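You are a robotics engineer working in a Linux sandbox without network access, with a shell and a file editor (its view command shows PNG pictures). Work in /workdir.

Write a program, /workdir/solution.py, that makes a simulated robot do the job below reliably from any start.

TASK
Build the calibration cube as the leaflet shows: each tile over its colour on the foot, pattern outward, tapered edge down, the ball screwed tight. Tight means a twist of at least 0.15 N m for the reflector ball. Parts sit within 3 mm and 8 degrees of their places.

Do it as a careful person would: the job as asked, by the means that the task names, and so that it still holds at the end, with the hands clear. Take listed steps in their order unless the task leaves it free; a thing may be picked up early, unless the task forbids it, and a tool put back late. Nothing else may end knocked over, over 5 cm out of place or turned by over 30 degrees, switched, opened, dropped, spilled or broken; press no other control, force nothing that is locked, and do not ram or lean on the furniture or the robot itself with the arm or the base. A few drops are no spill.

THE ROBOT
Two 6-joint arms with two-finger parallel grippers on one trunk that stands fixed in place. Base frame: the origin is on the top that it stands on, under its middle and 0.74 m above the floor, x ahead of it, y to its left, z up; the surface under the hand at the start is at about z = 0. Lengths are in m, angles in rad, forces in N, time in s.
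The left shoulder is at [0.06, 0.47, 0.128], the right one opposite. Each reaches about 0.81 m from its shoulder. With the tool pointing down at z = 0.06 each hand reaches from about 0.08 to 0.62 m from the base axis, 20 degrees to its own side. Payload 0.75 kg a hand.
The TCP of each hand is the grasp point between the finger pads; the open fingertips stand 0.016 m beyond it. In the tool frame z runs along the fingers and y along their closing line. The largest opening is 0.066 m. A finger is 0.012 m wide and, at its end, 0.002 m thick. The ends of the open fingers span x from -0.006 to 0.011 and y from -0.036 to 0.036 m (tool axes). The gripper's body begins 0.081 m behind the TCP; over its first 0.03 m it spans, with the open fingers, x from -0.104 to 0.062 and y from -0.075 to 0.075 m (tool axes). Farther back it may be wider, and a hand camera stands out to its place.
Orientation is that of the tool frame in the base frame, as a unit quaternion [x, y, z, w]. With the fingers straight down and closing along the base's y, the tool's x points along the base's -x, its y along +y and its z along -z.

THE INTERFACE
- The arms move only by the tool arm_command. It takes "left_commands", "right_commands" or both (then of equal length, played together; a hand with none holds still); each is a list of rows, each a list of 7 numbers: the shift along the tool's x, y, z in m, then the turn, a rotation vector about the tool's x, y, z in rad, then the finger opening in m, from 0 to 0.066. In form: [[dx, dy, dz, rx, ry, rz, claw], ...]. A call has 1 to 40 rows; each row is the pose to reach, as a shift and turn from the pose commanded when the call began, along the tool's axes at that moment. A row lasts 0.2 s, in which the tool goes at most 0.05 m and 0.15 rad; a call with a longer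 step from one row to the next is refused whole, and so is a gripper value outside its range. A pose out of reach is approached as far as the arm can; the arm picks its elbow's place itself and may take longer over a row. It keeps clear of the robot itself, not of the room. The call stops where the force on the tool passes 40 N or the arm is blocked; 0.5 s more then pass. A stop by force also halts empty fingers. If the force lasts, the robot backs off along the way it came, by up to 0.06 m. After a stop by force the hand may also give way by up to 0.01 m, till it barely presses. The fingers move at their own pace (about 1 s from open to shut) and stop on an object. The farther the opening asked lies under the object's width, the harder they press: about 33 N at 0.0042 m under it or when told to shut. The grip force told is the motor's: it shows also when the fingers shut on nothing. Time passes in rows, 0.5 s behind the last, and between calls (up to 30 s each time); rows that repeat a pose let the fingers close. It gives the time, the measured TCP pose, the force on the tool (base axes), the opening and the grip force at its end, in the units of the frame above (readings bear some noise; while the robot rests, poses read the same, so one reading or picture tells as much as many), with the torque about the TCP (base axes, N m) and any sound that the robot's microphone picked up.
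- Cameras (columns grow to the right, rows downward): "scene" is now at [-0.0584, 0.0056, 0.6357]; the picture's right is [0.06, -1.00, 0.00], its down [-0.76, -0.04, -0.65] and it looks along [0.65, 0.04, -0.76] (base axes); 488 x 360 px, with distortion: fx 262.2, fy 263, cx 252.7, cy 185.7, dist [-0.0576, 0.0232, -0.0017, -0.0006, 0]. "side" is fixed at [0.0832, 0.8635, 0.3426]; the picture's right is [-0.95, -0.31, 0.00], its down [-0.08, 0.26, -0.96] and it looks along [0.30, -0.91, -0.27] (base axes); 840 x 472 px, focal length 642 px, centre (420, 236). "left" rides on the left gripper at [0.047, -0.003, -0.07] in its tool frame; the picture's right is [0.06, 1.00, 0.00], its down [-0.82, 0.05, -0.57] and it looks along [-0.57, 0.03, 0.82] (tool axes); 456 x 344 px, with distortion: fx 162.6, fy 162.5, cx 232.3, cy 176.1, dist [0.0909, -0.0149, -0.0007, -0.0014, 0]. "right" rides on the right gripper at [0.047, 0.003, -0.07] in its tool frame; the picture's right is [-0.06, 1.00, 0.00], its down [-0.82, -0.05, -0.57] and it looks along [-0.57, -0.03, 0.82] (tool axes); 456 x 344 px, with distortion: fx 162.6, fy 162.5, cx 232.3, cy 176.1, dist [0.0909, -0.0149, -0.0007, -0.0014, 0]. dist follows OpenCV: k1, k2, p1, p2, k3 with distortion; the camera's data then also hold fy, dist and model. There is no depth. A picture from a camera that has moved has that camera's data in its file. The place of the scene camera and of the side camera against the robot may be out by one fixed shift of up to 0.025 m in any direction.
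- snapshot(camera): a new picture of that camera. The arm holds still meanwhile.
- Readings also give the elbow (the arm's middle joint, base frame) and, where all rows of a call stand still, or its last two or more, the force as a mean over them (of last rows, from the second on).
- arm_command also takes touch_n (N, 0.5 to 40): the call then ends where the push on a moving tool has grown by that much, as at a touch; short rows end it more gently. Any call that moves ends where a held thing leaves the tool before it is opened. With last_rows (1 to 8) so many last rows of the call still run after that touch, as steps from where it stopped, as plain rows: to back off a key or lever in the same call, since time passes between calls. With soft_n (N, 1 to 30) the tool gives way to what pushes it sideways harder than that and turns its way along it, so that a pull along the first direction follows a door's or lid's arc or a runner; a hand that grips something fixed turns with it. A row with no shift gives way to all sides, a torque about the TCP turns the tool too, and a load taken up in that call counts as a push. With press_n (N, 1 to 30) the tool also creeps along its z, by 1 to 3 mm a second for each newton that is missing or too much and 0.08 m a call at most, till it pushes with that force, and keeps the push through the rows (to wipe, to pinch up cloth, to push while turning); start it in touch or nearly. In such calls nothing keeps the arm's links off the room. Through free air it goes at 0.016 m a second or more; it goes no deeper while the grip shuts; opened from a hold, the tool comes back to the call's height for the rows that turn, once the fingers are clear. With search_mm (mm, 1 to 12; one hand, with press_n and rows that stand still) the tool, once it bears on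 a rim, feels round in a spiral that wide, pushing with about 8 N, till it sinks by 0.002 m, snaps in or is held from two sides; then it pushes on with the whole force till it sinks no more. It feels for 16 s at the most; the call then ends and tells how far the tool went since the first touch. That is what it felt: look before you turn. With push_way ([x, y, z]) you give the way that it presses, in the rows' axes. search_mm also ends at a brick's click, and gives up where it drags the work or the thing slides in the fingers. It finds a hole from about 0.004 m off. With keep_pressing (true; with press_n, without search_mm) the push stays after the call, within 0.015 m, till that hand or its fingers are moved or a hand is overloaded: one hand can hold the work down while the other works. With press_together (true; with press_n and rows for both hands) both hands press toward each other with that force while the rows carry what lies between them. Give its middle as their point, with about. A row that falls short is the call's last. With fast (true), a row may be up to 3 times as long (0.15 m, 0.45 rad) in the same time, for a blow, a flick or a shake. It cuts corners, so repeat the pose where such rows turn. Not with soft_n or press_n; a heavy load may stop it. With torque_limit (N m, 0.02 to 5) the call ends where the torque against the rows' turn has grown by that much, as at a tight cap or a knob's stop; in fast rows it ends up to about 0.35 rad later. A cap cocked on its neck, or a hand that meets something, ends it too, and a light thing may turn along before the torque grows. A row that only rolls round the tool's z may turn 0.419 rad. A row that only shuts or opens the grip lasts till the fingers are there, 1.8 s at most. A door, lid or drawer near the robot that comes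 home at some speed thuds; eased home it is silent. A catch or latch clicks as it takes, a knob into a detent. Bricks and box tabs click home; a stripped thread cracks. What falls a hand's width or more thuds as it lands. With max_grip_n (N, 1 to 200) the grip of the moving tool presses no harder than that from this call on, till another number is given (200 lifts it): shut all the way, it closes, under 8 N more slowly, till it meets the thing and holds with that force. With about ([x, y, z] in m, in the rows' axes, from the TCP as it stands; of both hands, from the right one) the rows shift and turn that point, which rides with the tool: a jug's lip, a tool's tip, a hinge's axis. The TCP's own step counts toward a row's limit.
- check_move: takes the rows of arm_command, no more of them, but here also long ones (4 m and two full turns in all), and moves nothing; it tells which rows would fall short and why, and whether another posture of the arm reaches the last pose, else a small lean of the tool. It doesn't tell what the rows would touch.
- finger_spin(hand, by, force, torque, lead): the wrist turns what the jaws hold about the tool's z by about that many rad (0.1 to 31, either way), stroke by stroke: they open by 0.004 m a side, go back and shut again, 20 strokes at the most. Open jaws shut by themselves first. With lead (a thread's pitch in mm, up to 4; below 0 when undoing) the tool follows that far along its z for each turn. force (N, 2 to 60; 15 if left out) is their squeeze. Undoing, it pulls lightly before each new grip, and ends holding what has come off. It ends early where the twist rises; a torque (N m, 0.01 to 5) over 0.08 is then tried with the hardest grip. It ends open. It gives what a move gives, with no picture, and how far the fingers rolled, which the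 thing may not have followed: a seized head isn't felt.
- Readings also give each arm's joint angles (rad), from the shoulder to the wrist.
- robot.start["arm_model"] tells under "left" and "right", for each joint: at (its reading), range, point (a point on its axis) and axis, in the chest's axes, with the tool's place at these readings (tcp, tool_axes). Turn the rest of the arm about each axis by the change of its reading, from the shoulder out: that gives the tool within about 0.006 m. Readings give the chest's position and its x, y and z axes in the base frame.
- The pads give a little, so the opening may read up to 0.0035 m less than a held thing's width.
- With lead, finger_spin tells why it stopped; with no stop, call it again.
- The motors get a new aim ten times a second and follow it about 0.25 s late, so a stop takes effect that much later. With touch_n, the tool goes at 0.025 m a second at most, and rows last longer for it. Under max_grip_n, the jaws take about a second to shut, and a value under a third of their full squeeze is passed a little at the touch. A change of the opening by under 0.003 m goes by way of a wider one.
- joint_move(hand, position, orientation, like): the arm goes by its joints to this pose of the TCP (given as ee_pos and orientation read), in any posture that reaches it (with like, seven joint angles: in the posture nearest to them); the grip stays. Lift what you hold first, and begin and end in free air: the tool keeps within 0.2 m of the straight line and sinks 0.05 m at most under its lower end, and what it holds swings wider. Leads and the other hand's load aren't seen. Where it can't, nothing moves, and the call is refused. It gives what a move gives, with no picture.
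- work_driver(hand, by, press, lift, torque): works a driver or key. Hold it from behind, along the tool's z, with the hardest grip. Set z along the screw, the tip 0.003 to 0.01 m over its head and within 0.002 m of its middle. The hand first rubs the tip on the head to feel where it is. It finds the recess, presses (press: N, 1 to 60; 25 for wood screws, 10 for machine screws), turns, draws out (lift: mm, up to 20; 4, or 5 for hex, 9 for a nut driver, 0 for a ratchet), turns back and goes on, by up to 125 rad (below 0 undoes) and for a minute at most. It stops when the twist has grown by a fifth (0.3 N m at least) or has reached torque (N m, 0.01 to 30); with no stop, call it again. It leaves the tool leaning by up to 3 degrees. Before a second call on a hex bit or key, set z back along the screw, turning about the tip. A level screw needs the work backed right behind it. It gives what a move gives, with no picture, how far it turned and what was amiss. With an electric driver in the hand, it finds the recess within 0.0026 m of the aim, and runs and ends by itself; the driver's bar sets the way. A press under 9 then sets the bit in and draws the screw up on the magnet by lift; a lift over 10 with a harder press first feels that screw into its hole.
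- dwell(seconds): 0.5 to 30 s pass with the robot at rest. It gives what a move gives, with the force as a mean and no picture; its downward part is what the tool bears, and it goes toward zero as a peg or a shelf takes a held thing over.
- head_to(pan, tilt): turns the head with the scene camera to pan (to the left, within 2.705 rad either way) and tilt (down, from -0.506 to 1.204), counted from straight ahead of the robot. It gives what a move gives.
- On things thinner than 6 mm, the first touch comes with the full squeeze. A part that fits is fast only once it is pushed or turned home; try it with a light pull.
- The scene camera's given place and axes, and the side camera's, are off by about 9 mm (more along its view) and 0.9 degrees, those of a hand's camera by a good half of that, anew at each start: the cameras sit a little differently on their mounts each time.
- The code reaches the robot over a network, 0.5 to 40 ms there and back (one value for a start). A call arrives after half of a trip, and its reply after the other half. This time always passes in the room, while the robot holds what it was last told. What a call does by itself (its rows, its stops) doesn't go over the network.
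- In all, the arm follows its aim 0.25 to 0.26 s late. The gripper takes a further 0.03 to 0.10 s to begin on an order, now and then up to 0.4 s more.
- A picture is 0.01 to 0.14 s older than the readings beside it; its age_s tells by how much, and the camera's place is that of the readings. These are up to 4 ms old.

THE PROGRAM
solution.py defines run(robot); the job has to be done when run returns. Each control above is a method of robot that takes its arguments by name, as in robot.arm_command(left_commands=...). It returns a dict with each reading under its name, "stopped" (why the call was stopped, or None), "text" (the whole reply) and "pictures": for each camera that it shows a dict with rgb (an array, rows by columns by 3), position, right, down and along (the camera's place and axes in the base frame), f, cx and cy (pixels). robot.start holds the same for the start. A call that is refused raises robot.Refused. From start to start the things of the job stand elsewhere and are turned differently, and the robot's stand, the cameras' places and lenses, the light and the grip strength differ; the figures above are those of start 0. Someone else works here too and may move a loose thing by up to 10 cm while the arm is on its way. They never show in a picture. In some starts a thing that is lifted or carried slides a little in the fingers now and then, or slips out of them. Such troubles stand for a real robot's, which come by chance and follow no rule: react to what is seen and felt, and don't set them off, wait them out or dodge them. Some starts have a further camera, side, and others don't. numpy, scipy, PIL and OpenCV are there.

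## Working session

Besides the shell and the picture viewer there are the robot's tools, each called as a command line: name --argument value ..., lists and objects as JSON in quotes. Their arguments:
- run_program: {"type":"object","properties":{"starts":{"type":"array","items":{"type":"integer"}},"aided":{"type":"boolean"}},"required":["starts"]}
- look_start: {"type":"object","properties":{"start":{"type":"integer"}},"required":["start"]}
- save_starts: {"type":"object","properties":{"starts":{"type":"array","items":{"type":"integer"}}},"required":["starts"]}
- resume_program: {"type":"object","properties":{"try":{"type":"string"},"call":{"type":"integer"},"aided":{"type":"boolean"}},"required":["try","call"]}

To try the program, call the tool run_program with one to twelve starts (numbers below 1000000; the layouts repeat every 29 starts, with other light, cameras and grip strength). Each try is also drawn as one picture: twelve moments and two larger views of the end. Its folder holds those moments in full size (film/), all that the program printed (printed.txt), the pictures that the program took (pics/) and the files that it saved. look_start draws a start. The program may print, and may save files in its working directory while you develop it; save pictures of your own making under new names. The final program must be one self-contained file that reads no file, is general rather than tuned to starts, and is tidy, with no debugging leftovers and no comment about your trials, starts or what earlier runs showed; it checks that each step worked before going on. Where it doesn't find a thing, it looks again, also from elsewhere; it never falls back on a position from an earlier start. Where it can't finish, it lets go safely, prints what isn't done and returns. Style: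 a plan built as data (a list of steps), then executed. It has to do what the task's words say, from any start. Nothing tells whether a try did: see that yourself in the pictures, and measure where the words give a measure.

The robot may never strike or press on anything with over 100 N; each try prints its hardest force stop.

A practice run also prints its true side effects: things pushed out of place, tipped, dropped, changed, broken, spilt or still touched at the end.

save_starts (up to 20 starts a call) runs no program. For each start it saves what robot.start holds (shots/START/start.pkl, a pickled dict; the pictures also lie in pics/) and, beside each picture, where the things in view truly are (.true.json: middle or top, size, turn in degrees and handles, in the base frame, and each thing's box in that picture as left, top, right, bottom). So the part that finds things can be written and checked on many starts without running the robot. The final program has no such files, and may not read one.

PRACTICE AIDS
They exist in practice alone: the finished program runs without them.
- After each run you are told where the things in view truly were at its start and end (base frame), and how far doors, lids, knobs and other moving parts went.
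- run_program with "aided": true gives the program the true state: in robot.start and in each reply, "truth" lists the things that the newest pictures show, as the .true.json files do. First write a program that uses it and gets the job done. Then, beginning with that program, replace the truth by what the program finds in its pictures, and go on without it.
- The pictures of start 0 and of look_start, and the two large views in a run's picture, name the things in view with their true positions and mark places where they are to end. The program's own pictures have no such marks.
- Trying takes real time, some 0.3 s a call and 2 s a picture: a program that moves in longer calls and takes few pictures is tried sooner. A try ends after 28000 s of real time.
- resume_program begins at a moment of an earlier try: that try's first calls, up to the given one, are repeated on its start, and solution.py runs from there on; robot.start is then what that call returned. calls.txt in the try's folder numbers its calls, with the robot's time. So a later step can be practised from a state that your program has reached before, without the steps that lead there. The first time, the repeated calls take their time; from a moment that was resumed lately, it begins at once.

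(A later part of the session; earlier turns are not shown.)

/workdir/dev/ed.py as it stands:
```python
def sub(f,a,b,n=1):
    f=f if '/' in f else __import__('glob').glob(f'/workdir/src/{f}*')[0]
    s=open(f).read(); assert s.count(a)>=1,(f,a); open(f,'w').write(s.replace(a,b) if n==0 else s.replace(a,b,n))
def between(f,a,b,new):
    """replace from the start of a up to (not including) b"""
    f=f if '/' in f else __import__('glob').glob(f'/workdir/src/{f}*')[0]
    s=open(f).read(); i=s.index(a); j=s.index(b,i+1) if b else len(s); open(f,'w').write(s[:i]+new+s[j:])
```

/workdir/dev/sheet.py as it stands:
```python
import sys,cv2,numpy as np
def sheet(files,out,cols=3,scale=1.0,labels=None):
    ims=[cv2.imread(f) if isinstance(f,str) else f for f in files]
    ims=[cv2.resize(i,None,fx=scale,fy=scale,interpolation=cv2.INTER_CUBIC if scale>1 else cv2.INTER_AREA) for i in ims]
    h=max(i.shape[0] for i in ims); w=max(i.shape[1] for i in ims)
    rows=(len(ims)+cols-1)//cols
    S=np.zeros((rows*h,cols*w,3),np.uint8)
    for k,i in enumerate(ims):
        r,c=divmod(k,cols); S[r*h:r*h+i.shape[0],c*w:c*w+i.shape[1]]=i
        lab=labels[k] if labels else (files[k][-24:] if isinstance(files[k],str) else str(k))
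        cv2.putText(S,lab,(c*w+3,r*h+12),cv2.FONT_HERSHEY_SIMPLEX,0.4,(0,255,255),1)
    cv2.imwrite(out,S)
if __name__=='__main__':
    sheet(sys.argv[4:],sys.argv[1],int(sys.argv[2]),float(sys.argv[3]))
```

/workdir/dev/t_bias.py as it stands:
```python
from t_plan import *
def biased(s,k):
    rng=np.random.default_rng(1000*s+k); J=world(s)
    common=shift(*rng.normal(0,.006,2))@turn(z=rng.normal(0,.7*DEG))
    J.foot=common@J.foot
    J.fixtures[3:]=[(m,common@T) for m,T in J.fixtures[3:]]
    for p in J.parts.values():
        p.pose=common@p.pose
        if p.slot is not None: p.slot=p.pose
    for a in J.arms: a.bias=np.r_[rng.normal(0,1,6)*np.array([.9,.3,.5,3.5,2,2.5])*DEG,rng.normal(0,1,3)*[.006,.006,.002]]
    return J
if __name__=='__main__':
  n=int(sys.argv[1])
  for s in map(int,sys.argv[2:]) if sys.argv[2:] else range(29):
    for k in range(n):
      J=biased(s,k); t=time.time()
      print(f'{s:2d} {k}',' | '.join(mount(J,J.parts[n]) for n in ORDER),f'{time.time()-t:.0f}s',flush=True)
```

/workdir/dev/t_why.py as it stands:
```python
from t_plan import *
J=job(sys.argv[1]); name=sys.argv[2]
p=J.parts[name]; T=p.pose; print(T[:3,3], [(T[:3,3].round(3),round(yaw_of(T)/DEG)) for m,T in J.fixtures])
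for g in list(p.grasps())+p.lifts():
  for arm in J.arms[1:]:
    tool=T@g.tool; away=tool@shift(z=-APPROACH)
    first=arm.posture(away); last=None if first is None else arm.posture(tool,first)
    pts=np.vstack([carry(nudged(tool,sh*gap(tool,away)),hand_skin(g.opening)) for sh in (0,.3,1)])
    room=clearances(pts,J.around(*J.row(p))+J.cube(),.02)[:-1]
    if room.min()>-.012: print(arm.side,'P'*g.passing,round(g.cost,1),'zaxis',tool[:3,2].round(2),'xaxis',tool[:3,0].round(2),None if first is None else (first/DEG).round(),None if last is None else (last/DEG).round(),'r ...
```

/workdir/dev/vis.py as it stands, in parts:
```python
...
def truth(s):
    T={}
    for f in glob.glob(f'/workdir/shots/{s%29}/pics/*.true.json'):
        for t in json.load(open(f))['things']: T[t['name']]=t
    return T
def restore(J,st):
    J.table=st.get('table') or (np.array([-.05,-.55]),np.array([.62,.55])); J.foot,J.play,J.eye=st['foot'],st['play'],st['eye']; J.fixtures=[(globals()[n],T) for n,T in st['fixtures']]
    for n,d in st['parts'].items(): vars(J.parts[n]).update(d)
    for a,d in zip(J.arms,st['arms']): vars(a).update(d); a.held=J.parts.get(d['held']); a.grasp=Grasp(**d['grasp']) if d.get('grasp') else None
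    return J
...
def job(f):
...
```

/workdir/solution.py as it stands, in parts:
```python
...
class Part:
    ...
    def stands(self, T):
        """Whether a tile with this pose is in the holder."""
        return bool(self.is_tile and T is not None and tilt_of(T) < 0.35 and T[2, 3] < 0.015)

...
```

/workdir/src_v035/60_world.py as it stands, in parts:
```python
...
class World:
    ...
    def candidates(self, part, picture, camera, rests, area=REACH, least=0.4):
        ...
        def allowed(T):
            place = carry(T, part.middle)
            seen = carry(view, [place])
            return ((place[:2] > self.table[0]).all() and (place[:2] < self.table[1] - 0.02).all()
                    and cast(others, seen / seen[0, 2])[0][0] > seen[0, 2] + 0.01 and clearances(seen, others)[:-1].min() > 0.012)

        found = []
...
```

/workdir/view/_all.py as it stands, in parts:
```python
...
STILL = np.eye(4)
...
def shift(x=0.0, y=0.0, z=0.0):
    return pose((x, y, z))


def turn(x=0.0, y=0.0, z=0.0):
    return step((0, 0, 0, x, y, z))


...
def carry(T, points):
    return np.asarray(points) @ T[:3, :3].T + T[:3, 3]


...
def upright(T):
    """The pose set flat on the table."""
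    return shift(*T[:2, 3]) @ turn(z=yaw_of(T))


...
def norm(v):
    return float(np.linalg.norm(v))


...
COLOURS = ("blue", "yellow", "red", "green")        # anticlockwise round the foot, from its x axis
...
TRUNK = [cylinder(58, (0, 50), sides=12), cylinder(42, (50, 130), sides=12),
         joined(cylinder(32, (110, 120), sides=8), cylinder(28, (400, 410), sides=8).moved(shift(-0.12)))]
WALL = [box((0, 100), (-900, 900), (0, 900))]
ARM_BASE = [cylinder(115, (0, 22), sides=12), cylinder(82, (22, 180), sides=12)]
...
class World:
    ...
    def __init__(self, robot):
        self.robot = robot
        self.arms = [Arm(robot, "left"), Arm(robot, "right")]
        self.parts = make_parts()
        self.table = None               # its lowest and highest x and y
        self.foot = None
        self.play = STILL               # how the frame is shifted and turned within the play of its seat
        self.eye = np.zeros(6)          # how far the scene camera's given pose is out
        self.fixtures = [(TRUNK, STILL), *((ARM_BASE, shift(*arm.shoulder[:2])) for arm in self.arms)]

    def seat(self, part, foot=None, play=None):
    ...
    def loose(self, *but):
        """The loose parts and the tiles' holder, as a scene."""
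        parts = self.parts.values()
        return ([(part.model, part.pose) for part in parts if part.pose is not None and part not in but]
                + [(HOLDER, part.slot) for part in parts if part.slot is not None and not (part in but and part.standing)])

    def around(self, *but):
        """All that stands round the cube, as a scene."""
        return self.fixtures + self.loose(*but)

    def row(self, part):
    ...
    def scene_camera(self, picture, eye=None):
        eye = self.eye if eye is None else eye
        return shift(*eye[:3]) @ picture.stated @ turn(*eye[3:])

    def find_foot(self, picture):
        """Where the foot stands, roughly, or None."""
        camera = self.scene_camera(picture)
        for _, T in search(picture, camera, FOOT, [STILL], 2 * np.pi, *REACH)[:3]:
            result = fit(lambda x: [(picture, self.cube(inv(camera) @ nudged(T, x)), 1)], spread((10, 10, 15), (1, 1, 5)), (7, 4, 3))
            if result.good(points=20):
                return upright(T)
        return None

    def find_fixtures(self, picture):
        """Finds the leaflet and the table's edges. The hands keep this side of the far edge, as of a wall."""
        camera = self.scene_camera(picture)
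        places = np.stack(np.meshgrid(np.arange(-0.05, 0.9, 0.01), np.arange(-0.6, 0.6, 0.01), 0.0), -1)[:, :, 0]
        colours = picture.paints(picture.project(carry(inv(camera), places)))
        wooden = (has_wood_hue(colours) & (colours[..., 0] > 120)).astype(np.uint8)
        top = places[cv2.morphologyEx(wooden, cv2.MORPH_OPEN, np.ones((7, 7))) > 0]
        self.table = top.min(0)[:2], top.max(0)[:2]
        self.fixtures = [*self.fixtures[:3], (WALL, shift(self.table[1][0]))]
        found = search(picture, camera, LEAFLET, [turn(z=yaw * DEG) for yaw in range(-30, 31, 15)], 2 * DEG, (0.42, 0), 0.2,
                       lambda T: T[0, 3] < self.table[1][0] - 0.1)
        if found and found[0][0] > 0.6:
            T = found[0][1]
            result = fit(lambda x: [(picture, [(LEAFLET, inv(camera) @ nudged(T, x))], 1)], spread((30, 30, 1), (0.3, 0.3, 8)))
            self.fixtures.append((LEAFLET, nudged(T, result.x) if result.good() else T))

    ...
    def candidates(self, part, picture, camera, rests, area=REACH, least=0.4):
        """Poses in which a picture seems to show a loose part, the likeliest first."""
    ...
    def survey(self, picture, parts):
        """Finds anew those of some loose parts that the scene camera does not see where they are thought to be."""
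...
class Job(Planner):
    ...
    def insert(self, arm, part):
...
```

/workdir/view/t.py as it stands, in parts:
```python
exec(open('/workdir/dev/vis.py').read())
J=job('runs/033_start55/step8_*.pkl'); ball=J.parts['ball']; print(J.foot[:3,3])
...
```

```bash
cd /workdir; for f in runs/03[2-7]*/log.txt runs/02[5-9]*/log.txt; do echo "$f $(grep -m1 -B1 find_foot $f | cut -c13-120 | tr '\n' ' ')"; done 2>/dev/null | cut -c1-200; sed -n 1,46p runs/037_start130/log.txt | grep -v TRUTH | cut -c1-220
```

```text
runs/032_start40/log.txt       fit s001 73/73 [-13.8  -0.   24.    0.2  -0.7   0.3]    find_foot [288.2  23.2   0.    0.    0.    0. ] 
runs/032_start41/log.txt       fit s001 62/62 [-6.  -0.8 10.6 -0.3  0.4  0.1]    find_foot [320.7  37.1   0.    0.    0.    0. ] 
runs/032_start43/log.txt       fit s001 139/139 [ 1.  -0.  -0.6 -0.5  0.2 -0.4]    find_foot [186.1  23.2   0.    0.    0.    0. ] 
runs/032_start44/log.txt       fit s001 96/96 [-1.4  1.5  5.7  0.1 -0.6  0.6]    find_foot [251.1 -23.2   0.    0.    0.    0. ] 
runs/032_start45/log.txt       fit s001 118/118 [-10.3  -3.3  17.9   0.   -0.4  -0.3]    find_foot [232.5  74.3   0.    0.    0.    0. ] 
runs/032_start46/log.txt       fit s001 97/97 [-8.9  3.5 11.9 -0.1 -0.5  0.1]    find_foot [353.2 -88.2   0.    0.    0.    0. ] 
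runs/033_start43/log.txt       fit s001 140/140 [ 0.8 -0.2  0.7 -0.5  0.1 -0.4]    find_foot [186.1  23.2   0.    0.    0.    0. ] 
runs/033_start45/log.txt       fit s001 118/118 [-11.4  -3.6  20.1   0.2  -0.   -0.2]    find_foot [232.5  74.3   0.    0.    0.    0. ] 
runs/033_start55/log.txt       fit s001 68/68 [-5.   0.5  7.5 -0.6 -0.2  0.4]    find_foot [353.2   9.3   0.    0.    0.    0. ] 
runs/033_start57/log.txt       fit s001 73/73 [-17.7  -5.1  29.8   0.2  -0.5   0.3]    find_foot [306.8  97.5   0.    0.    0.    0. ] 
runs/033_start58/log.txt       fit s001 61/61 [ 4.9  2.1 -8.4  0.   0.2 -0.2]    find_foot [274.3  88.2   0.    0.    0.    0. ] 
runs/033_start64/log.txt       fit s001 61/61 [-7.1  0.  12.5 -0.2 -0.2  0.4]    find_foot [306.8  83.6   0.    0.    0.    0. ] 
runs/034_start55/log.txt       fit s001 68/68 [-5.8  0.4  8.8 -0.9 -0.1  0.4]    find_foot [353.2   9.3   0.    0.    0.    0. ] 
runs/034_start58/log.txt       fit s001 61/61 [  7.1   2.7 -11.7   0.3   0.2  -0.3]    find_foot [274.3  88.2   0.    0.    0.    0. ] 
runs/034_start59/log.txt       fit s001 78/78 [-2.9  0.9  3.8 -0.3  0.2 -0.5]    find_foot [223.2 -69.6   0.    0.    0.    0. ] 
runs/034_start60/log.txt       fit s001 64/64 [-7.5 -1.2 10.6  0.3 -0.  -0.3]    find_foot [246.4 -23.2   0.    0.    0.    0. ] 
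runs/034_start61/log.txt       fit s001 60/60 [-11.8   2.   18.3   0.2  -0.1   0.5]    find_foot [302.1 -37.1   0.    0.    0.    0. ] 
runs/034_start66/log.txt       fit s001 68/68 [-9.1  2.4 13.3  0.3 -0.3  0. ]    find_foot [362.5 -13.9   0.    0.    0.    0. ] 
runs/037_start130/log.txt       fit s001 156/156 [-2.9 -1.1 10.8 -0.2 -0.   3.2]    find_foot [162.9  13.9   0.    0.    0.   -4. ] 
runs/025_start14/log.txt 
runs/026_start11/log.txt       fit s001 76/76 [-2.3 -1.6 -0.3  0.7  0.3  0.4]    find_foot [288.2  60.4   0.    0.    0.    0. ] 
runs/026_start12/log.txt       fit s001 98/98 [-8.  -0.1  8.2 -0.3  0.1  0.5]    find_foot [357.9  37.1   0.    0.    0.    0. ] 
runs/026_start15/log.txt       fit s001 90/90 [-2.5 -1.3  8.3  0.5 -0.7  0.1]    find_foot [255.7   4.6   0.    0.    0.    0. ] 
runs/026_start9/log.txt       fit s001 81/81 [-8.6 -1.4 13.4 -0.1 -0.4 -0.1]    find_foot [246.4 -32.5   0.    0.    0.    0. ] 
runs/027_start12/log.txt 
runs/028_start16/log.txt       fit s001 72/72 [-3.   0.5  8.  -0.1  0.3  0.3]    find_foot [251.1  69.6   0.    0.    0.    0. ] 
runs/028_start17/log.txt       fit s001 70/70 [-12.5   1.   18.2  -0.5  -0.9  -0.3]    find_foot [357.9 -88.2   0.    0.    0.    0. ] 
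runs/028_start18/log.txt       fit s001 63/63 [ 2.2  0.8 -3.8 -0.   0.5 -0.1]    find_foot [292.9 -55.7   0.    0.    0.    0. ] 
runs/029_start18/log.txt       fit s001 63/63 [ 2.2  0.8 -3.8 -0.   0.5 -0.1]    find_foot [292.9 -55.7   0.    0.    0.    0. ] 
runs/029_start19/log.txt       fit s001 68/68 [-9.9 -1.9 16.3  0.4  0.2 -0.9]    find_foot [283.6  32.5   0.    0.    0.    0. ] 
runs/029_start20/log.txt       fit s001 67/67 [ 2.4 -1.2 -4.3 -0.2  0.2  0.8]    find_foot [334.6  46.4   0.    0.    0.    0. ] 
runs/029_start21/log.txt       fit s001 78/78 [ 4.1 -2.3 -7.4 -0.   0.3  0. ]    find_foot [195.4 -23.2   0.    0.    0.    0. ] 
[   0     0] ===== 0 find the parts
[   4     9]      fit s001 156/156 [-2.9 -1.1 10.8 -0.2 -0.   3.2]
[   4     9]   find_foot [162.9  13.9   0.    0.    0.   -4. ]
[   4     9]      fit s001 81/88 [ 1.1  3.6 -0.1  0.   0.   4. ]
[   5    18]   travel left [ 77.  23.  60.  -0.  97. -17.]
[   6    18]      fit s002 110/115 [-4.1  0.7 -2.5 -0.3  0.  -0. ]
[   6    18]      fit s002 313/313 [-2.  -6.8  0.2 -2.   0.5  1.4] [0. 0. 0. 0. 0. 0.] [0. 0. 0. 0. 0. 0.]
[   7    25]   travel left [ 73.  21.  63.   2.  96. 105.]
[   8    25]      fit s003 111/115 101/115 [-4.1  0.7 -2.4 -0.4  0.   0. ]
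[   8    25]      fit s003 309/309 [ 2.2 -1.   0.4  0.  -0.8  0.2] [0. 0. 0. 0. 0. 0.] [0. 0. 0. 0. 0. 0.]
[   9    34]   travel left [  73.   21.   63.    2.   96. -105.]
[  10    34]      fit s004 111/115 101/115 113/115 [-4.1  0.6 -2.4 -0.4  0.1 -0. ]
[  10    34]      fit s004 302/302 [-0.6  1.2 -0.   0.5  0.  -0.2] [0. 0. 0. 0. 0. 0.] [0. 0. 0. 0. 0. 0.]
[  10    34]   calibrate left bias [ 1.4 -0.3  0.1 -2.5  0.2 -4.3] [ 0.   0.  -2.4] foot [183.5  30.7   0.    0.    0.   -4. ]
[  12    46]   travel right [ 73.   9.  80.   3.  76. -13.]
[  13    46]      fit s005 137/146 [ 0.  -4.6  9.2  0.5 -0.2 -0.1]
[  13    46]      fit s005 274/274 [ 2.5 -4.1 -0.5 -1.3 -0.6 -0.2] [0. 0. 0. 0. 0. 0.] [0. 0. 0. 0. 0. 0.]
[  14    51]   travel right [ 86.  19.  66. -13.  88.  56.]
[  15    51]      fit s006 137/146 127/146 [ 0.1 -4.6  9.2  0.5 -0.3 -0.1]
[  15    51]      fit s006 283/283 [-2.3  1.6  1.6  0.5  0.8 -0.5] [0. 0. 0. 0. 0. 0.] [0. 0. 0. 0. 0. 0.]
[  16    58]   travel right [ 63.  29.  49.  14. 100. -84.]
[  17    58]      fit s007 137/146 127/146 103/146 [ 0.2 -4.6  9.2  0.5 -0.4 -0.1]
[  17    58]      fit s007 267/267 [ 1.7  2.4 -1.3  0.2 -0.2 -0.4] [0. 0. 0. 0. 0. 0.] [0. 0. 0. 0. 0. 0.]
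[  17    58]   calibrate right bias [-2.8  0.3 -0.1  1.2 -0.6  0.5] [-28.    4.9   1.6] foot [183.5  30.7   0.    0.    0.   -4. ]
[  20    66]      fit s008 156/156 [-3.  -1.1 11.1 -0.2 -0.  -0.8]
[  20    66]   find_foot [162.9  13.9   0.    0.    0.    0. ]
[  20    66]      fit s008 156/156 [ 20.9  20.5 -13.1   0.3   0.7   3. ]
[  20    66]      fit s008 87/91 [  1.2 -10.3   1.    0.   -0.1   3.6]
[  20    66]   candidates frame [193.7 240.6  28. ]t0 [193.7 242.7  28. ]t0 [-15.5 167.4  28. ]t0 [195.8 236.5  28. ]t0
[  20    66]   candidates blue tile [ 124.1 -341.1   32.1]t0 [ 125.3 -343.2   32.1]t0 [579.6 527.9  32.1]t0 [559.6 312.6  32.1]t0
[  20    66]   candidates yellow tile [ 162.1 -218.3   32.1]t0
[  20    66]   candidates red tile [ 141.5 -279.4   32.1]t0
[  20    66]   candidates green tile [ 182.7 -153.9   32.1]t0 [557.  315.1  32.1]t0 [569.3 425.3  32.1]t0 [ 513.3 -315.3   32.1]t0
[  20    66]   candidates lid [-15.5 169.5   9.5]t0 [  -9.2 -380.9    9.5]t0 [  -9.2 -378.8    9.5]t0 [ 557.8 -326.4    9.5]t0
[  20    66]   candidates ball [105.8 209.8  19. ]t0 [ 536.6 -437.5   19. ]t0 [ 536.6 -437.5   19. ]t0 [ 543.4 -366.4   19. ]t0
[  20    66] ===== 1 put the frame on the foot
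```

```bash
cd /workdir; python3 - <<'E'
import sys; sys.path.insert(0,'dev')
from ed import *
sub('60',"        self.fixtures = [(TRUNK, STILL), *((ARM_BASE, shift(*arm.shoulder[:2])) for arm in self.arms)]\n","        self.fixtures = []              # the wall and the leaflet, as a scene\n")
sub('60',"        return self.fixtures + self.loose(*but)\n","        bases = [(ARM_BASE, shift(*arm.shoulder[:2] + arm.bias[6:8])) for arm in self.arms]\n        return [(TRUNK, STILL), *bases, *self.fixtures, *self.loose(*but)]\n")
sub('60',"self.fixtures = [*self.fixtures[:3], (WALL, shift(self.table[1][0]))]","self.fixtures = [(WALL, shift(self.table[1][0]))]")
sub('60',"                return upright(T)\n        return None","                return upright(T) @ turn(z=result.x[5])\n        return None")
sub('/workdir/dev/t_bias.py',"J.fixtures[3:]=[(m,common@T) for m,T in J.fixtures[3:]]","J.fixtures=[(m,common@T) for m,T in J.fixtures]")
sub('/workdir/dev/vis.py',"for n,T in st['fixtures']]","for n,T in st['fixtures'] if n in('WALL','LEAFLET')]")
E
grep -n "fixtures" src/*.py | cut -c1-170
export OMP_NUM_THREADS=1; python3 dev/t_why.py runs/037_start130/step5_145.pkl 'blue tile' | cut -c1-220
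(timeout 560 python3 dev/t_bias.py 5 $(seq 0 14) > view/b1.txt 2>&1 &); timeout 560 python3 dev/t_bias.py 5 $(seq 15 28) > view/b2.txt 2>&1; sleep 20; wc -l view/b1.txt view/b2.txt; grep -h "FAIL\|P \|Error" view/b1.txt view/b2.txt | cut -c1-330
```

```text
src/60_world.py:22:        self.fixtures = []              # the wall and the leaflet, as a scene
src/60_world.py:45:        return [(TRUNK, STILL), *bases, *self.fixtures, *self.loose(*but)]
src/60_world.py:86:    def find_fixtures(self, picture):
src/60_world.py:94:        self.fixtures = [(WALL, shift(self.table[1][0]))]
src/60_world.py:100:            self.fixtures.append((LEAFLET, nudged(T, result.x) if result.good() else T))
src/70_job.py:213:        self.find_fixtures(picture)
src/70_job.py:222:        self.find_fixtures(picture)
[ 0.125 -0.344  0.006] [(array([0.6, 0. , 0. ]), 0), (array([0.335, 0.019, 0.001]), -7)]
right  2.2 zaxis [-0.48  0.15 -0.87] xaxis [ 0.83 -0.26 -0.5 ] [  22.  -15.  134.   16.   86. -149.] [  27.  -11.  145.   19.   71. -150.] room -9 2 wrist 0.213 cost inf seat 0.1
right  4 zaxis [-0.61  0.19 -0.77] xaxis [ 0.73 -0.23 -0.64] [  17.   -5.  130.   18.   91. -155.] [  22.   -3.  142.   21.   77. -156.] room 1 2 wrist 0.225 cost inf seat 0.0
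right  5 zaxis [-0.33  0.1  -0.94] xaxis [-0.9   0.28  0.34] [ 27. -22. 137.  12.  81.  38.] [ 32. -17. 148.  14.  65.  37.] room -6 2 wrist 0.204 cost inf seat 0.4
right  9 zaxis [-0.48  0.15 -0.87] xaxis [-0.83  0.26  0.5 ] [ 21. -13. 133.  15.  86.  30.] [ 26.  -9. 144.  18.  70.  29.] room 3 2 wrist 0.215 cost 6.2 seat 0.0
right  10 zaxis [-0.73  0.23 -0.64] xaxis [ 0.61 -0.19 -0.77] [  13.    5.  127.   19.   95. -159.] [  19.    5.  139.   23.   82. -161.] room 9 2 wrist 0.238 cost 6.5 seat 0.2
right  12 zaxis [-0.61  0.19 -0.77] xaxis [-0.73  0.23  0.64] [ 16.  -3. 130.  17.  90.  24.] [ 21.  -1. 141.  21.  76.  23.] room 16 8 wrist 0.228 cost 0.3 seat 2.5
right  14 zaxis [-0.83  0.26 -0.5 ] xaxis [ 0.48 -0.15 -0.87] [  11.   14.  123.   20.  100. -163.] [  16.   13.  136.   24.   88. -164.] room 16 8 wrist 0.251 cost 5.5 seat inf
right  15 zaxis [-0.73  0.23 -0.64] xaxis [-0.61  0.19  0.77] [ 13.   6. 126.  19.  95.  20.] [ 18.   7. 138.  23.  82.  18.] room 16 8 wrist 0.241 cost 0.3 seat inf
right  18 zaxis [-0.83  0.26 -0.5 ] xaxis [-0.48  0.15  0.87] [ 11.  16. 122.  20.  99.  17.] [ 16.  15. 135.  24.  87.  15.] room 16 8 wrist 0.254 cost inf seat inf
right  21 zaxis [-0.9   0.28 -0.34] xaxis [-0.33  0.1   0.94] [  9.  25. 119.  21. 104.  14.] [ 14.  23. 132.  25.  93.  12.] room 16 8 wrist 0.267 cost inf seat inf
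right  24 zaxis [-0.94  0.3  -0.17] xaxis [-0.17  0.05  0.98] [  9.  34. 116.  22. 109.  12.] [ 14.  31. 129.  26.  98.   9.] room 11 8 wrist 0.279 cost inf seat inf
right  28 zaxis [-0.95  0.3  -0.  ] xaxis [-0.  0.  1.] [  9.  43. 113.  23. 113.  10.] [ 13.  39. 127.  27. 103.   7.] room 6 8 wrist 0.291 cost inf seat inf
right  28 zaxis [ 0.95 -0.3  -0.  ] xaxis [ 0. -0.  1.] [134.  37. 136. -34.  96.  -3.] [123.  36. 147. -44.  88.   3.] room -10 2 wrist 0.253 cost inf seat inf
right P 1.6 zaxis [-0.25  0.08 -0.97] xaxis [-0.92  0.29  0.26] [ 32. -26. 139.  10.  78.  43.] [ 36. -20. 150.  12.  61.  42.] room -11 2 wrist 0.196 cost inf seat inf
right P 6.3 zaxis [-0.48  0.15 -0.87] xaxis [-0.83  0.26  0.5 ] [ 20. -12. 134.  15.  85.  29.] [ 25.  -8. 145.  19.  69.  28.] room 3 2 wrist 0.214 cost 5.7 seat inf
right P 6.3 zaxis [-0.48  0.15 -0.87] xaxis [ 0.83 -0.26 -0.5 ] [  21.  -14.  134.   15.   85. -150.] [  27.  -10.  145.   19.   70. -150.] room -10 2 wrist 0.211 cost inf seat inf
right P 7.6 zaxis [-0.25  0.08 -0.97] xaxis [-0.92  0.29  0.26] [ 32. -25. 141.  10.  75.  42.] [ 36. -17. 151.  12.  57.  42.] room -11 2 wrist 0.19 cost inf seat inf
right P 12.3 zaxis [-0.48  0.15 -0.87] xaxis [-0.83  0.26  0.5 ] [ 20. -11. 135.  15.  82.  28.] [ 25.  -6. 145.  19.  66.  27.] room 2 8 wrist 0.209 cost 6.4 seat inf
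right P 14.1 zaxis [-0.67  0.21 -0.71] xaxis [-0.67  0.21  0.71] [ 14.   2. 127.  18.  92.  21.] [ 19.   4. 139.  22.  78.  20.] room 12 8 wrist 0.236 cost 1.4 seat inf
right P 14.1 zaxis [-0.67  0.21 -0.71] xaxis [ 0.67 -0.21 -0.71] [  15.    1.  128.   18.   92. -158.] [  20.    2.  140.   22.   79. -159.] room 2 2 wrist 0.233 cost 10.0 seat inf
right P 20.1 zaxis [-0.67  0.21 -0.71] xaxis [-0.67  0.21  0.71] [ 14.   4. 128.  18.  89.  21.] [ 19.   6. 140.  22.  76.  19.] room 2 8 wrist 0.233 cost 6.4 seat 12.039741027696426
right P 20.1 zaxis [-0.67  0.21 -0.71] xaxis [ 0.67 -0.21 -0.71] [  15.    3.  129.   18.   90. -159.] [  20.    4.  140.   22.   76. -160.] room 2 8 wrist 0.23 cost 10.4 seat inf
   72 view/b1.txt
   70 view/b2.txt
  142 total
16 0 fra l   0 14 vl30 | gre r  20 13 vr30 | red r  50 14 vr30 | yel r  30 14 vl30 | blu rP -45 1 meet [ 0.22 -0.08  0.17] [ 47.  38. 117.] [ 22.  36. -36.] lean 50 z33 3 vl30 | lid l   0 14 vl30 | bal l   0 14 vl30 8s
16 2 fra l   0 14 vl30 | gre r  20 13 vr30 | red r  50 14 vr30 | yel r  30 14 vl30 | blu rP -45 1 meet [ 0.22 -0.08  0.17] [ 47.  35. 117.] [ 29.  40. -37.] lean 50 z33 3 vl30 | lid l   0 14 vl30 | bal l   0 14 vl30 8s
16 4 fra l   0 14 vl30 | gre r  20 13 vr30 | red r  50 14 vr30 | yel r  30 15 vl30 | blu rP -45 1 meet [ 0.22 -0.08  0.17] [ 54.  42. 115.] [ 27.  37. -36.] lean 50 z33 3 vl30 | lid l   0 14 vl30 | bal l   0 14 vl30 7s
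22 4 fra l   0 14 vl30 | gre r  10 13 vr30 | red r  10 13 vr30 | yel r  20 14 vl30 | blu rP -45 1 meet [ 0.22 -0.16  0.17] [ 43.  47. 103.] [ 21.  43. -31.] lean 50 z33 3 vl30 | lid l  10 14 vl30 | bal l  10 14 vl30 6s
```

```bash
cd /workdir; python3 - <<'E'
import sys; sys.path.insert(0,'dev')
from ed import *
sub('60',"np.arange(-0.05, 0.9, 0.01)","np.arange(-0.15, 0.9, 0.01)")
E
cat > dev/t_survey2.py <<'E'
from vis import *
N={'frame':'cube frame','lid':'cube lid','ball':'reflector ball',**{c+' tile':c+' marker tile' for c in COLOURS}}
for d in sys.argv[1:]:
    try:
        J=job(d+'/step1_*.pkl'); K=job(d+'/s008.pkl')
    except Exception as e: print(d,'skip'); continue
    if K.arm: print(d,'not scene'); continue
    pic=K.pic; TR=truth(int(d.split('start')[1]))
    for p in J.parts.values(): p.pose=p.slot=None
    J.find_fixtures(pic); J.survey(pic,J.parts.values())
    print(d,np.round(J.table,2).tolist(),len(J.fixtures),{n[:3]:None if p.pose is None else round(1000*norm(carry(p.pose,p.middle)[:2]-TR[N[n]]['centre'][:2])) for n,p in J.parts.items()},flush=True)
E
export OMP_NUM_THREADS=1; (timeout 500 python3 dev/t_survey2.py runs/03[237]* > view/b1.txt 2>&1 &);  timeout 500 python3 dev/t_survey2.py runs/034* runs/02[689]* > view/b2.txt 2>&1; sleep 10; cat view/b1.txt view/b2.txt
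```

```text
runs/032_start40 [[-0.12, -0.56], [0.67, 0.59]] 2 {'fra': 5, 'blu': 5, 'yel': 6, 'red': 4, 'gre': 6, 'lid': 5, 'bal': 6}
runs/032_start41 [[-0.08, -0.57], [0.73, 0.59]] 2 {'fra': 7, 'blu': 8, 'yel': 7, 'red': 7, 'gre': 7, 'lid': 6, 'bal': 9}
runs/032_start43 [[-0.15, -0.57], [0.57, 0.59]] 2 {'fra': 5, 'blu': 4, 'yel': 4, 'red': 3, 'gre': 7, 'lid': 6, 'bal': 7}
runs/032_start44 [[-0.15, -0.6], [0.62, 0.58]] 2 {'fra': 5, 'blu': 5, 'yel': 5, 'red': 5, 'gre': 5, 'lid': 6, 'bal': 4}
runs/032_start45 [[-0.15, -0.52], [0.61, 0.59]] 2 {'fra': 4, 'blu': 4, 'yel': 6, 'red': 4, 'gre': 4, 'lid': 4, 'bal': 3}
runs/032_start46 [[-0.08, -0.6], [0.72, 0.54]] 2 {'fra': 9, 'blu': 9, 'yel': 9, 'red': 10, 'gre': 10, 'lid': 12, 'bal': 10}
runs/033_start43 [[-0.15, -0.57], [0.57, 0.59]] 2 {'fra': 6, 'blu': 8, 'yel': 4, 'red': 3, 'gre': 7, 'lid': 6, 'bal': 7}
runs/033_start45 [[-0.15, -0.52], [0.61, 0.59]] 2 {'fra': 4, 'blu': 3, 'yel': 5, 'red': 5, 'gre': 4, 'lid': 4, 'bal': 3}
runs/033_start55 [[-0.08, -0.58], [0.73, 0.59]] 2 {'fra': 2, 'blu': 6, 'yel': 8, 'red': 6, 'gre': 2, 'lid': 2, 'bal': 3}
runs/033_start57 [[-0.13, -0.52], [0.67, 0.59]] 2 {'fra': 2, 'blu': 4, 'yel': 6, 'red': 6, 'gre': 2, 'lid': 0, 'bal': 3}
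runs/033_start58 [[-0.13, -0.52], [0.67, 0.59]] 2 {'fra': 7, 'blu': 6, 'yel': 5, 'red': 6, 'gre': 7, 'lid': 6, 'bal': 6}
runs/033_start64 [[-0.13, -0.51], [0.67, 0.59]] 2 {'fra': 3, 'blu': 1, 'yel': 302, 'red': 305, 'gre': 4, 'lid': 5, 'bal': 3}
runs/037_start130 [[-0.15, -0.58], [0.6, 0.59]] 2 {'fra': 11, 'blu': 30, 'yel': 22, 'red': 28, 'gre': 19, 'lid': 16, 'bal': 12}
runs/034_start55 [[-0.08, -0.57], [0.72, 0.59]] 2 {'fra': 2, 'blu': 5, 'yel': 3, 'red': 4, 'gre': 1, 'lid': 2, 'bal': 3}
runs/034_start58 [[-0.13, -0.53], [0.67, 0.59]] 2 {'fra': 7, 'blu': 6, 'yel': 7, 'red': 8, 'gre': 7, 'lid': 7, 'bal': 7}
runs/034_start59 [[-0.15, -0.6], [0.61, 0.53]] 2 {'fra': 4, 'blu': 3, 'yel': None, 'red': 0, 'gre': 2, 'lid': 3, 'bal': 5}
runs/034_start60 [[-0.15, -0.6], [0.62, 0.57]] 2 {'fra': 6, 'blu': 10, 'yel': None, 'red': 4, 'gre': 7, 'lid': 7, 'bal': 4}
runs/034_start61 [[-0.14, -0.6], [0.66, 0.53]] 2 {'fra': 10, 'blu': 11, 'yel': 13, 'red': 12, 'gre': 12, 'lid': 13, 'bal': 12}
runs/034_start66 [[-0.09, -0.6], [0.71, 0.58]] 2 {'fra': 12, 'blu': 10, 'yel': None, 'red': 14, 'gre': 12, 'lid': 11, 'bal': 11}
runs/026_start11 [[-0.12, -0.56], [0.67, 0.59]] 2 {'fra': 6, 'blu': 6, 'yel': 6, 'red': 7, 'gre': 7, 'lid': 6, 'bal': 5}
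runs/026_start12 [[-0.08, -0.58], [0.73, 0.59]] 2 {'fra': 6, 'blu': 7, 'yel': 5, 'red': 6, 'gre': 5, 'lid': 4, 'bal': 6}
runs/026_start15 [[-0.15, -0.6], [0.61, 0.57]] 2 {'fra': 5, 'blu': 6, 'yel': 6, 'red': 3, 'gre': 5, 'lid': 4, 'bal': 5}
runs/026_start9 [[-0.15, -0.6], [0.61, 0.57]] 2 {'fra': 1, 'blu': 5, 'yel': 5, 'red': 3, 'gre': 2, 'lid': 2, 'bal': 0}
runs/028_start16 [[-0.15, -0.52], [0.62, 0.59]] 2 {'fra': 2, 'blu': 4, 'yel': 3, 'red': 4, 'gre': 2, 'lid': 3, 'bal': 2}
runs/028_start17 [[-0.07, -0.6], [0.73, 0.52]] 2 {'fra': 8, 'blu': 8, 'yel': 7, 'red': 8, 'gre': 8, 'lid': 8, 'bal': 8}
runs/028_start18 [[-0.14, -0.6], [0.66, 0.52]] 2 {'fra': 7, 'blu': 5, 'yel': 8, 'red': 4, 'gre': 6, 'lid': 5, 'bal': 5}
runs/029_start18 [[-0.14, -0.6], [0.66, 0.52]] 2 {'fra': 7, 'blu': 5, 'yel': 8, 'red': 4, 'gre': 6, 'lid': 5, 'bal': 5}
```

```bash
cd /workdir; grep "candidates" runs/033_start64/log.txt | head -12 | cut -c1-200; cat > view/t.py <<'E'
import sys; sys.path.insert(0,'/workdir/dev')
from vis import *
d='runs/033_start64'
J=job(d+'/step1_*.pkl'); K=job(d+'/s008.pkl'); pic=K.pic
for p in J.parts.values(): p.pose=p.slot=None
J.find_fixtures(pic)
for p in J.parts.values():
    c=J.candidates(p,pic,J.scene_camera(pic),p.rests[:1],least=.55); print(p.name,[carry(T,p.middle).round(3) for T in c]); p.pose=c[0] if c else None
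cv2.imwrite('view/a.png',pic.rgb[...,::-1])
print({k:v['centre'] for k,v in truth(64).items()})
E
python3 view/t.py
```

```text
[  20    68]   candidates frame [323.5 307.6  28. ]t0 [359.  -96.2  28. ]t0 [361.1 -87.9  28. ]t0 [356.9 -87.9  28. ]t0
[  20    68]   candidates blue tile [ 265.  -286.5   32.1]t0 [ 266.2 -284.7   32.1]t0 [321.  -86.9  32.1]t0 [ 636.2 -455.9   32.1]t0
[  20    68]   candidates yellow tile [271.8 124.7  32.1]t0
[  20    68]   candidates red tile [223.9  79.1  32.1]t0 [ 231.5 -222.9   32.1]t0
[  20    68]   candidates green tile [ 169.8 -109.7   32.1]t0 [438.7 205.1  32.1]t0 [ 633.6 -456.1   32.1]t0 [ 631.  -346.    32.1]t0
[  20    68]   candidates lid [359.  -94.2   9.5]t0 [359.  -87.9   9.5]t0 [359.  -87.9   9.5]t0 [  1.2 -60.7   9.5]t0
[  20    68]   candidates ball [220.4 259.1  19. ]t0 [220.4 259.2  19. ]t0 [435.5  61.7  19. ]t0 [435.6  61.7  19. ]t0
[  82   236]   candidates red tile
[  85   244]   candidates yellow tile
[  85   244]   candidates red tile [ 238.5 -241.5    2. ]t90 [ 236.9 -234.7    2. ]t90 [ 238.8 -236.8    2. ]t90 [211.   79.1  32.1]t0
[  87   272]   candidates red tile [ 246.1 -208.6    2. ]t90 [ 234.6 -223.7   32.1]t0 [ 253.1 -224.6    2. ]t90 [ 236.1 -227.9   32.1]t0
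[ 142   405]   candidates yellow tile [ 204.4 -183.6    2. ]t90 [ 200.7 -168.9   32.1]t0 [ 215.  -206.9    2. ]t90
frame [array([0.323, 0.308, 0.028]), array([ 0.359, -0.096,  0.028]), array([-0.103,  0.444,  0.028]), array([ 0.361, -0.088,  0.028]), array([ 0.357, -0.088,  0.028])]
blue tile [array([ 0.265, -0.287,  0.032]), array([ 0.266, -0.285,  0.032]), array([ 0.321, -0.087,  0.032]), array([ 0.636, -0.453,  0.032]), array([ 0.634, -0.351,  0.032])]
yellow tile [array([0.272, 0.125, 0.032])]
red tile [array([0.221, 0.076, 0.032]), array([ 0.232, -0.223,  0.032])]
green tile [array([ 0.17 , -0.11 ,  0.032]), array([ 0.634, -0.451,  0.032]), array([ 0.634, -0.351,  0.032]), array([0.439, 0.205, 0.032]), array([ 0.321, -0.087,  0.032])]
lid [array([ 0.359, -0.094,  0.01 ]), array([ 0.359, -0.088,  0.01 ]), array([ 0.359, -0.088,  0.01 ]), array([-0.106,  0.442,  0.01 ]), array([ 0.001, -0.061,  0.01 ])]
ball [array([0.22 , 0.258, 0.019]), array([0.22 , 0.259, 0.019]), array([-0.119,  0.519,  0.019])]
{'cube frame': [0.324, 0.305, 0.028], 'red marker tile': [0.235, -0.228, 0.031], 'green marker tile': [0.173, -0.112, 0.031], 'blue marker tile': [0.266, -0.287, 0.031], 'yellow marker tile': [0.204, -0.17, 0.031], 'cube lid': [0.362, -0.098, 0.009], 'reflector ball': [0.223, 0.256, 0.019], 'target foot': [0.288, 0.078, 0.069], 'tile holder': [0.22, -0.199, 0.009], 'calibration cube leaflet': [0.552, 0.076, 0.133]}[ WARN:0@37.032] global loadsave.cpp:1063 imwrite_ Unsupported depth image for selected encoder is fallbacked to CV_8U.
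```

View /workdir/view/a.png

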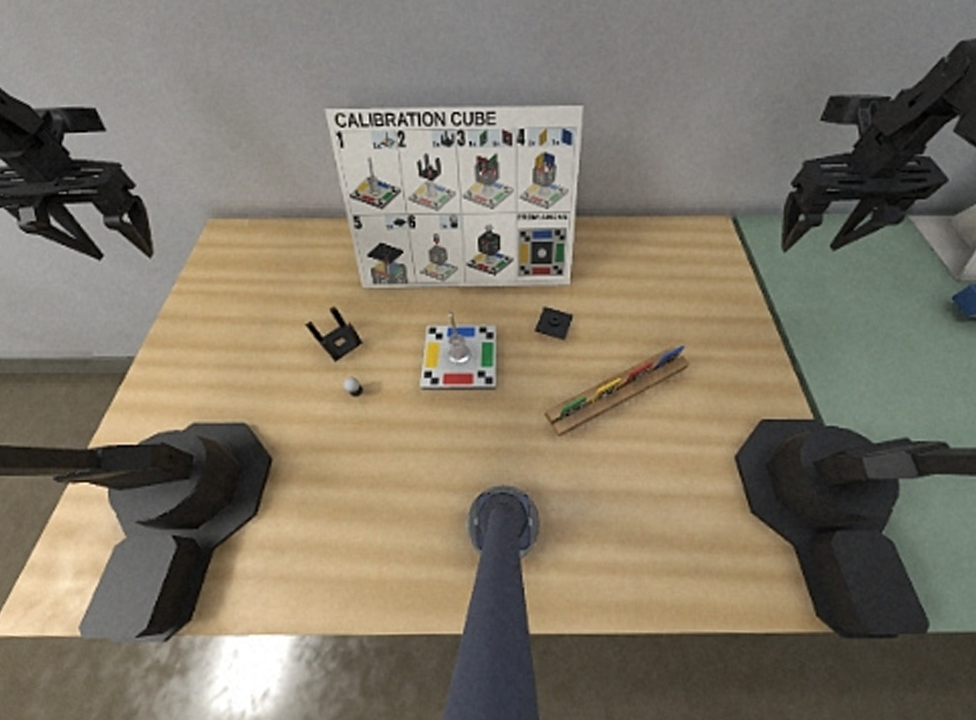

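```bash
cd /workdir; python3 - <<'E'
import sys; sys.path.insert(0,'dev')
from ed import *
sub('60',"""            seen = carry(view, [place])
            return (""","""            seen = carry(view, [place])
            if part.stands(T) and norm((place - self.foot[:3, 3])[:2]) < 0.085:
                return False                # the holder cannot stand in the foot
            return (""")
E
sed -n '/def candidates/,/def survey/p' src/60_world.py; export OMP_NUM_THREADS=1; python3 dev/t_survey2.py runs/033_start64 runs/034_start6[06]; cat src/[1-9]*.py > solution.py; python3 -m py_compile solution.py; rm -rf src_v038; cp -r src src_v038
```

```text
    def candidates(self, part, picture, camera, rests, area=REACH, least=0.4):
        """Poses in which a picture seems to show a loose part, the likeliest first."""
        view = inv(camera)
        others = [(model, view @ T) for model, T in self.cube()[1:] + self.around(part) if model is not HOLDER]
        discount(picture, FOOT, view @ self.foot)

        def allowed(T):
            place = carry(T, part.middle)
            seen = carry(view, [place])
            if part.stands(T) and norm((place - self.foot[:3, 3])[:2]) < 0.085:
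                return False                # the holder cannot stand in the foot
            return ((place[:2] > self.table[0]).all() and (place[:2] < self.table[1] - 0.02).all()
                    and cast(others, seen / seen[0, 2])[0][0] > seen[0, 2] + 0.01 and clearances(seen, others)[:-1].min() > 0.012)

        found = []
        for rest in rests:
            hits = search(picture, camera, part.with_holder(rest), [rest], part.period if tilt_of(rest) < 0.5 else 2 * np.pi, *area, allowed)
            found += [(likeness - 0.05 * rank, T) for rank, (likeness, T) in enumerate(hits) if likeness > least]
        return [T for _, T in sorted(found, key=lambda hit: -hit[0])]

    def survey(self, picture, parts):
runs/033_start64 [[-0.13, -0.51], [0.67, 0.59]] 2 {'fra': 3, 'blu': 1, 'yel': None, 'red': 6, 'gre': 4, 'lid': 5, 'bal': 3}
runs/034_start60 [[-0.15, -0.6], [0.62, 0.57]] 2 {'fra': 6, 'blu': 10, 'yel': None, 'red': 4, 'gre': 7, 'lid': 7, 'bal': 4}
runs/034_start66 [[-0.09, -0.6], [0.71, 0.58]] 2 {'fra': 12, 'blu': 10, 'yel': None, 'red': 14, 'gre': 12, 'lid': 11, 'bal': 11}
```

run_program --starts '[130,132,133,134,135,138]'

```text
start 130: the program ran to its end; ended at 787 s after 346 calls; force stops 0; side effects: none; picture: runs/038_start130/film.png
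truly, at the start (base frame, m): cube frame middle [0.183, 0.238, 0.028], turned 171.0 degrees; red marker tile middle [0.169, -0.285, 0.031], turned -103.0 degrees; green marker tile middle [0.199, -0.157, 0.031], turned -103.0 degrees; blue marker tile middle [0.153, -0.35, 0.031], turned -103.0 degrees; yellow marker tile middle [0.184, -0.221, 0.031], turned -103.0 degrees; cube lid middle [-0.02, 0.154, 0.009], turned -127.0 degrees; reflector ball middle [0.098, 0.201, 0.019], turned 72.0 degrees; calibration cube leaflet middle [0.433, 0.02, 0.133], turned -93.0 degrees; tile holder middle [0.176, -0.253, 0.009], turned -103.0 degrees; target foot middle [0.188, 0.028, 0.069], turned -90.0 degrees
truly, at the end (base frame, m): cube frame middle [0.189, 0.028, 0.088], turned 90.0 degrees; red marker tile middle [0.164, 0.028, 0.091], turned -90.0 degrees; green marker tile middle [0.189, 0.003, 0.091], turned 0.0 degrees; blue marker tile middle [0.214, 0.027, 0.091], turned 90.0 degrees; yellow marker tile middle [0.189, 0.053, 0.091], turned -180.0 degrees; cube lid middle [0.189, 0.028, 0.122], turned -180.0 degrees; reflector ball middle [0.188, 0.028, 0.15], turned 58.0 degrees; tile holder middle [0.174, -0.253, 0.009], turned -104.0 degrees
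The cube is built.

start 132: the program ran to its end; ended at 782 s after 339 calls; force stops 0; side effects: none; picture: runs/038_start132/film.png
truly, at the start (base frame, m): cube frame middle [0.076, 0.223, 0.028], turned 38.0 degrees; red marker tile middle [0.295, -0.199, 0.031], turned -76.0 degrees; green marker tile middle [0.264, -0.071, 0.031], turned -76.0 degrees; blue marker tile middle [0.311, -0.263, 0.031], turned -76.0 degrees; yellow marker tile middle [0.279, -0.135, 0.031], turned -76.0 degrees; cube lid middle [0.296, 0.251, 0.009], turned -157.0 degrees; reflector ball middle [0.214, 0.215, 0.019], turned -125.0 degrees; tile holder middle [0.287, -0.167, 0.009], turned -76.0 degrees; target foot middle [0.238, 0.078, 0.069], turned -90.0 degrees; calibration cube leaflet middle [0.483, 0.079, 0.133], turned -96.0 degrees
truly, at the end (base frame, m): cube frame middle [0.238, 0.078, 0.088], turned -1.0 degrees; red marker tile middle [0.213, 0.078, 0.091], turned -91.0 degrees; green marker tile middle [0.238, 0.052, 0.091], turned -1.0 degrees; blue marker tile middle [0.264, 0.077, 0.091], turned 89.0 degrees; yellow marker tile middle [0.239, 0.102, 0.091], turned 179.0 degrees; cube lid middle [0.238, 0.077, 0.122], turned 179.0 degrees; reflector ball middle [0.238, 0.078, 0.15], turned -151.0 degrees; tile holder middle [0.282, -0.169, 0.009], turned -76.0 degrees
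The cube is built.

start 133: the program ran to its end; ended at 698 s after 277 calls; force stops 0; side effects: none; picture: runs/038_start133/film.png
truly, at the start (base frame, m): cube frame middle [0.154, 0.083, 0.028], turned -9.0 degrees; red marker tile middle [0.252, -0.345, 0.031], turned -100.0 degrees; green marker tile middle [0.276, -0.215, 0.031], turned -100.0 degrees; blue marker tile middle [0.24, -0.41, 0.031], turned -100.0 degrees; yellow marker tile middle [0.264, -0.28, 0.031], turned -100.0 degrees; cube lid middle [0.295, 0.231, 0.009], turned 155.0 degrees; reflector ball middle [0.357, 0.061, 0.019], turned 3.0 degrees; calibration cube leaflet middle [0.52, 0.036, 0.133], turned -90.0 degrees; target foot middle [0.338, -0.072, 0.069], turned -90.0 degrees; tile holder middle [0.258, -0.312, 0.009], turned -100.0 degrees
truly, at the end (base frame, m): cube frame middle [0.339, -0.074, 0.088], turned -91.0 degrees; red marker tile middle [0.314, -0.073, 0.091], turned -91.0 degrees; green marker tile middle [0.339, -0.099, 0.091], turned -1.0 degrees; blue marker tile middle [0.364, -0.074, 0.091], turned 89.0 degrees; yellow marker tile middle [0.339, -0.048, 0.091], turned 179.0 degrees; cube lid middle [0.145, -0.185, 0.009], turned 92.0 degrees; reflector ball middle [0.357, 0.061, 0.019], turned 3.0 degrees; tile holder middle [0.255, -0.312, 0.009], turned -101.0 degrees; target foot middle [0.339, -0.074, 0.069], turned -91.0 degrees
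Could not put the lid on: the lid is not seen in the fingers.
Could not put the lid on: the foot is not to be seen.
Could not put the lid on: the lid has to be taken anew.
Could not put the lid on: the foot is not to be seen.
Could not put the lid on: the foot is not to be seen.
Could not put the lid on: the lid has to be taken anew.
Not done: put the lid on; set the ball on the rod; screw the ball tight; take the hands away

start 134: the program ran to its end; ended at 840 s after 373 calls; force stops 0; side effects: none; picture: runs/038_start134/film.png
truly, at the start (base frame, m): cube frame middle [0.271, 0.104, 0.028], turned 85.0 degrees; red marker tile middle [0.241, -0.374, 0.031], turned -84.0 degrees; green marker tile middle [0.227, -0.243, 0.031], turned -84.0 degrees; blue marker tile middle [0.248, -0.44, 0.031], turned -84.0 degrees; yellow marker tile middle [0.234, -0.308, 0.031], turned -84.0 degrees; cube lid middle [0.366, -0.206, 0.009], turned 18.0 degrees; reflector ball middle [0.296, 0.035, 0.019], turned -153.0 degrees; target foot middle [0.288, -0.072, 0.069], turned -90.0 degrees; tile holder middle [0.238, -0.341, 0.009], turned -84.0 degrees; calibration cube leaflet middle [0.551, -0.086, 0.133], turned -91.0 degrees
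truly, at the end (base frame, m): cube frame middle [0.288, -0.072, 0.088], turned 91.0 degrees; red marker tile middle [0.263, -0.072, 0.091], turned -89.0 degrees; green marker tile middle [0.289, -0.097, 0.091], turned 1.0 degrees; blue marker tile middle [0.313, -0.072, 0.091], turned 92.0 degrees; yellow marker tile middle [0.288, -0.047, 0.091], turned -179.0 degrees; cube lid middle [0.288, -0.072, 0.122], turned 92.0 degrees; reflector ball middle [0.288, -0.072, 0.15], turned -118.0 degrees; tile holder middle [0.232, -0.342, 0.009], turned -84.0 degrees; target foot middle [0.288, -0.072, 0.069], turned -90.0 degrees; calibration cube leaflet middle [0.551, -0.086, 0.133], turned -91.0 degrees
The cube is built.

start 135: the program ran to its end; ended at 811 s after 346 calls; force stops 0; side effects: none; picture: runs/038_start135/film.png
truly, at the start (base frame, m): cube frame middle [0.27, 0.3, 0.028], turned -152.0 degrees; red marker tile middle [0.238, -0.23, 0.031], turned -93.0 degrees; green marker tile middle [0.245, -0.098, 0.031], turned -93.0 degrees; blue marker tile middle [0.235, -0.296, 0.031], turned -93.0 degrees; yellow marker tile middle [0.242, -0.164, 0.031], turned -93.0 degrees; cube lid middle [0.139, 0.097, 0.009], turned 92.0 degrees; reflector ball middle [0.15, 0.193, 0.019], turned 82.0 degrees; target foot middle [0.288, 0.028, 0.069], turned -90.0 degrees; tile holder middle [0.24, -0.197, 0.009], turned -93.0 degrees; calibration cube leaflet middle [0.523, 0.012, 0.133], turned -89.0 degrees
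truly, at the end (base frame, m): cube frame middle [0.288, 0.028, 0.088], turned 89.0 degrees; red marker tile middle [0.263, 0.029, 0.091], turned -91.0 degrees; green marker tile middle [0.288, 0.003, 0.091], turned -1.0 degrees; blue marker tile middle [0.313, 0.028, 0.091], turned 89.0 degrees; yellow marker tile middle [0.289, 0.053, 0.091], turned 179.0 degrees; cube lid middle [0.287, 0.028, 0.122], turned -2.0 degrees; reflector ball middle [0.288, 0.028, 0.15], turned -83.0 degrees; tile holder middle [0.236, -0.198, 0.009], turned -93.0 degrees
The cube is built.

start 138: the program ran to its end; ended at 821 s after 357 calls; force stops 0; side effects: none; picture: runs/038_start138/film.png
truly, at the start (base frame, m): cube frame middle [0.229, 0.185, 0.028], turned 7.0 degrees; red marker tile middle [0.151, -0.253, 0.031], turned -121.0 degrees; green marker tile middle [0.22, -0.14, 0.031], turned -121.0 degrees; blue marker tile middle [0.117, -0.309, 0.031], turned -121.0 degrees; yellow marker tile middle [0.186, -0.196, 0.031], turned -121.0 degrees; cube lid middle [0.267, 0.292, 0.009], turned 21.0 degrees; reflector ball middle [0.412, 0.184, 0.019], turned 174.0 degrees; calibration cube leaflet middle [0.52, -0.079, 0.133], turned -96.0 degrees; target foot middle [0.288, 0.028, 0.069], turned -90.0 degrees; tile holder middle [0.168, -0.224, 0.009], turned -121.0 degrees
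truly, at the end (base frame, m): cube frame middle [0.288, 0.028, 0.088], turned 90.0 degrees; red marker tile middle [0.263, 0.029, 0.091], turned -90.0 degrees; green marker tile middle [0.288, 0.003, 0.091], turned 0.0 degrees; blue marker tile middle [0.313, 0.028, 0.091], turned 90.0 degrees; yellow marker tile middle [0.289, 0.054, 0.091], turned 180.0 degrees; cube lid middle [0.288, 0.028, 0.122], turned 180.0 degrees; reflector ball middle [0.288, 0.028, 0.15], turned -44.0 degrees; tile holder middle [0.168, -0.225, 0.009], turned -121.0 degrees; calibration cube leaflet middle [0.52, -0.079, 0.133], turned -96.0 degrees
The cube is built.
```

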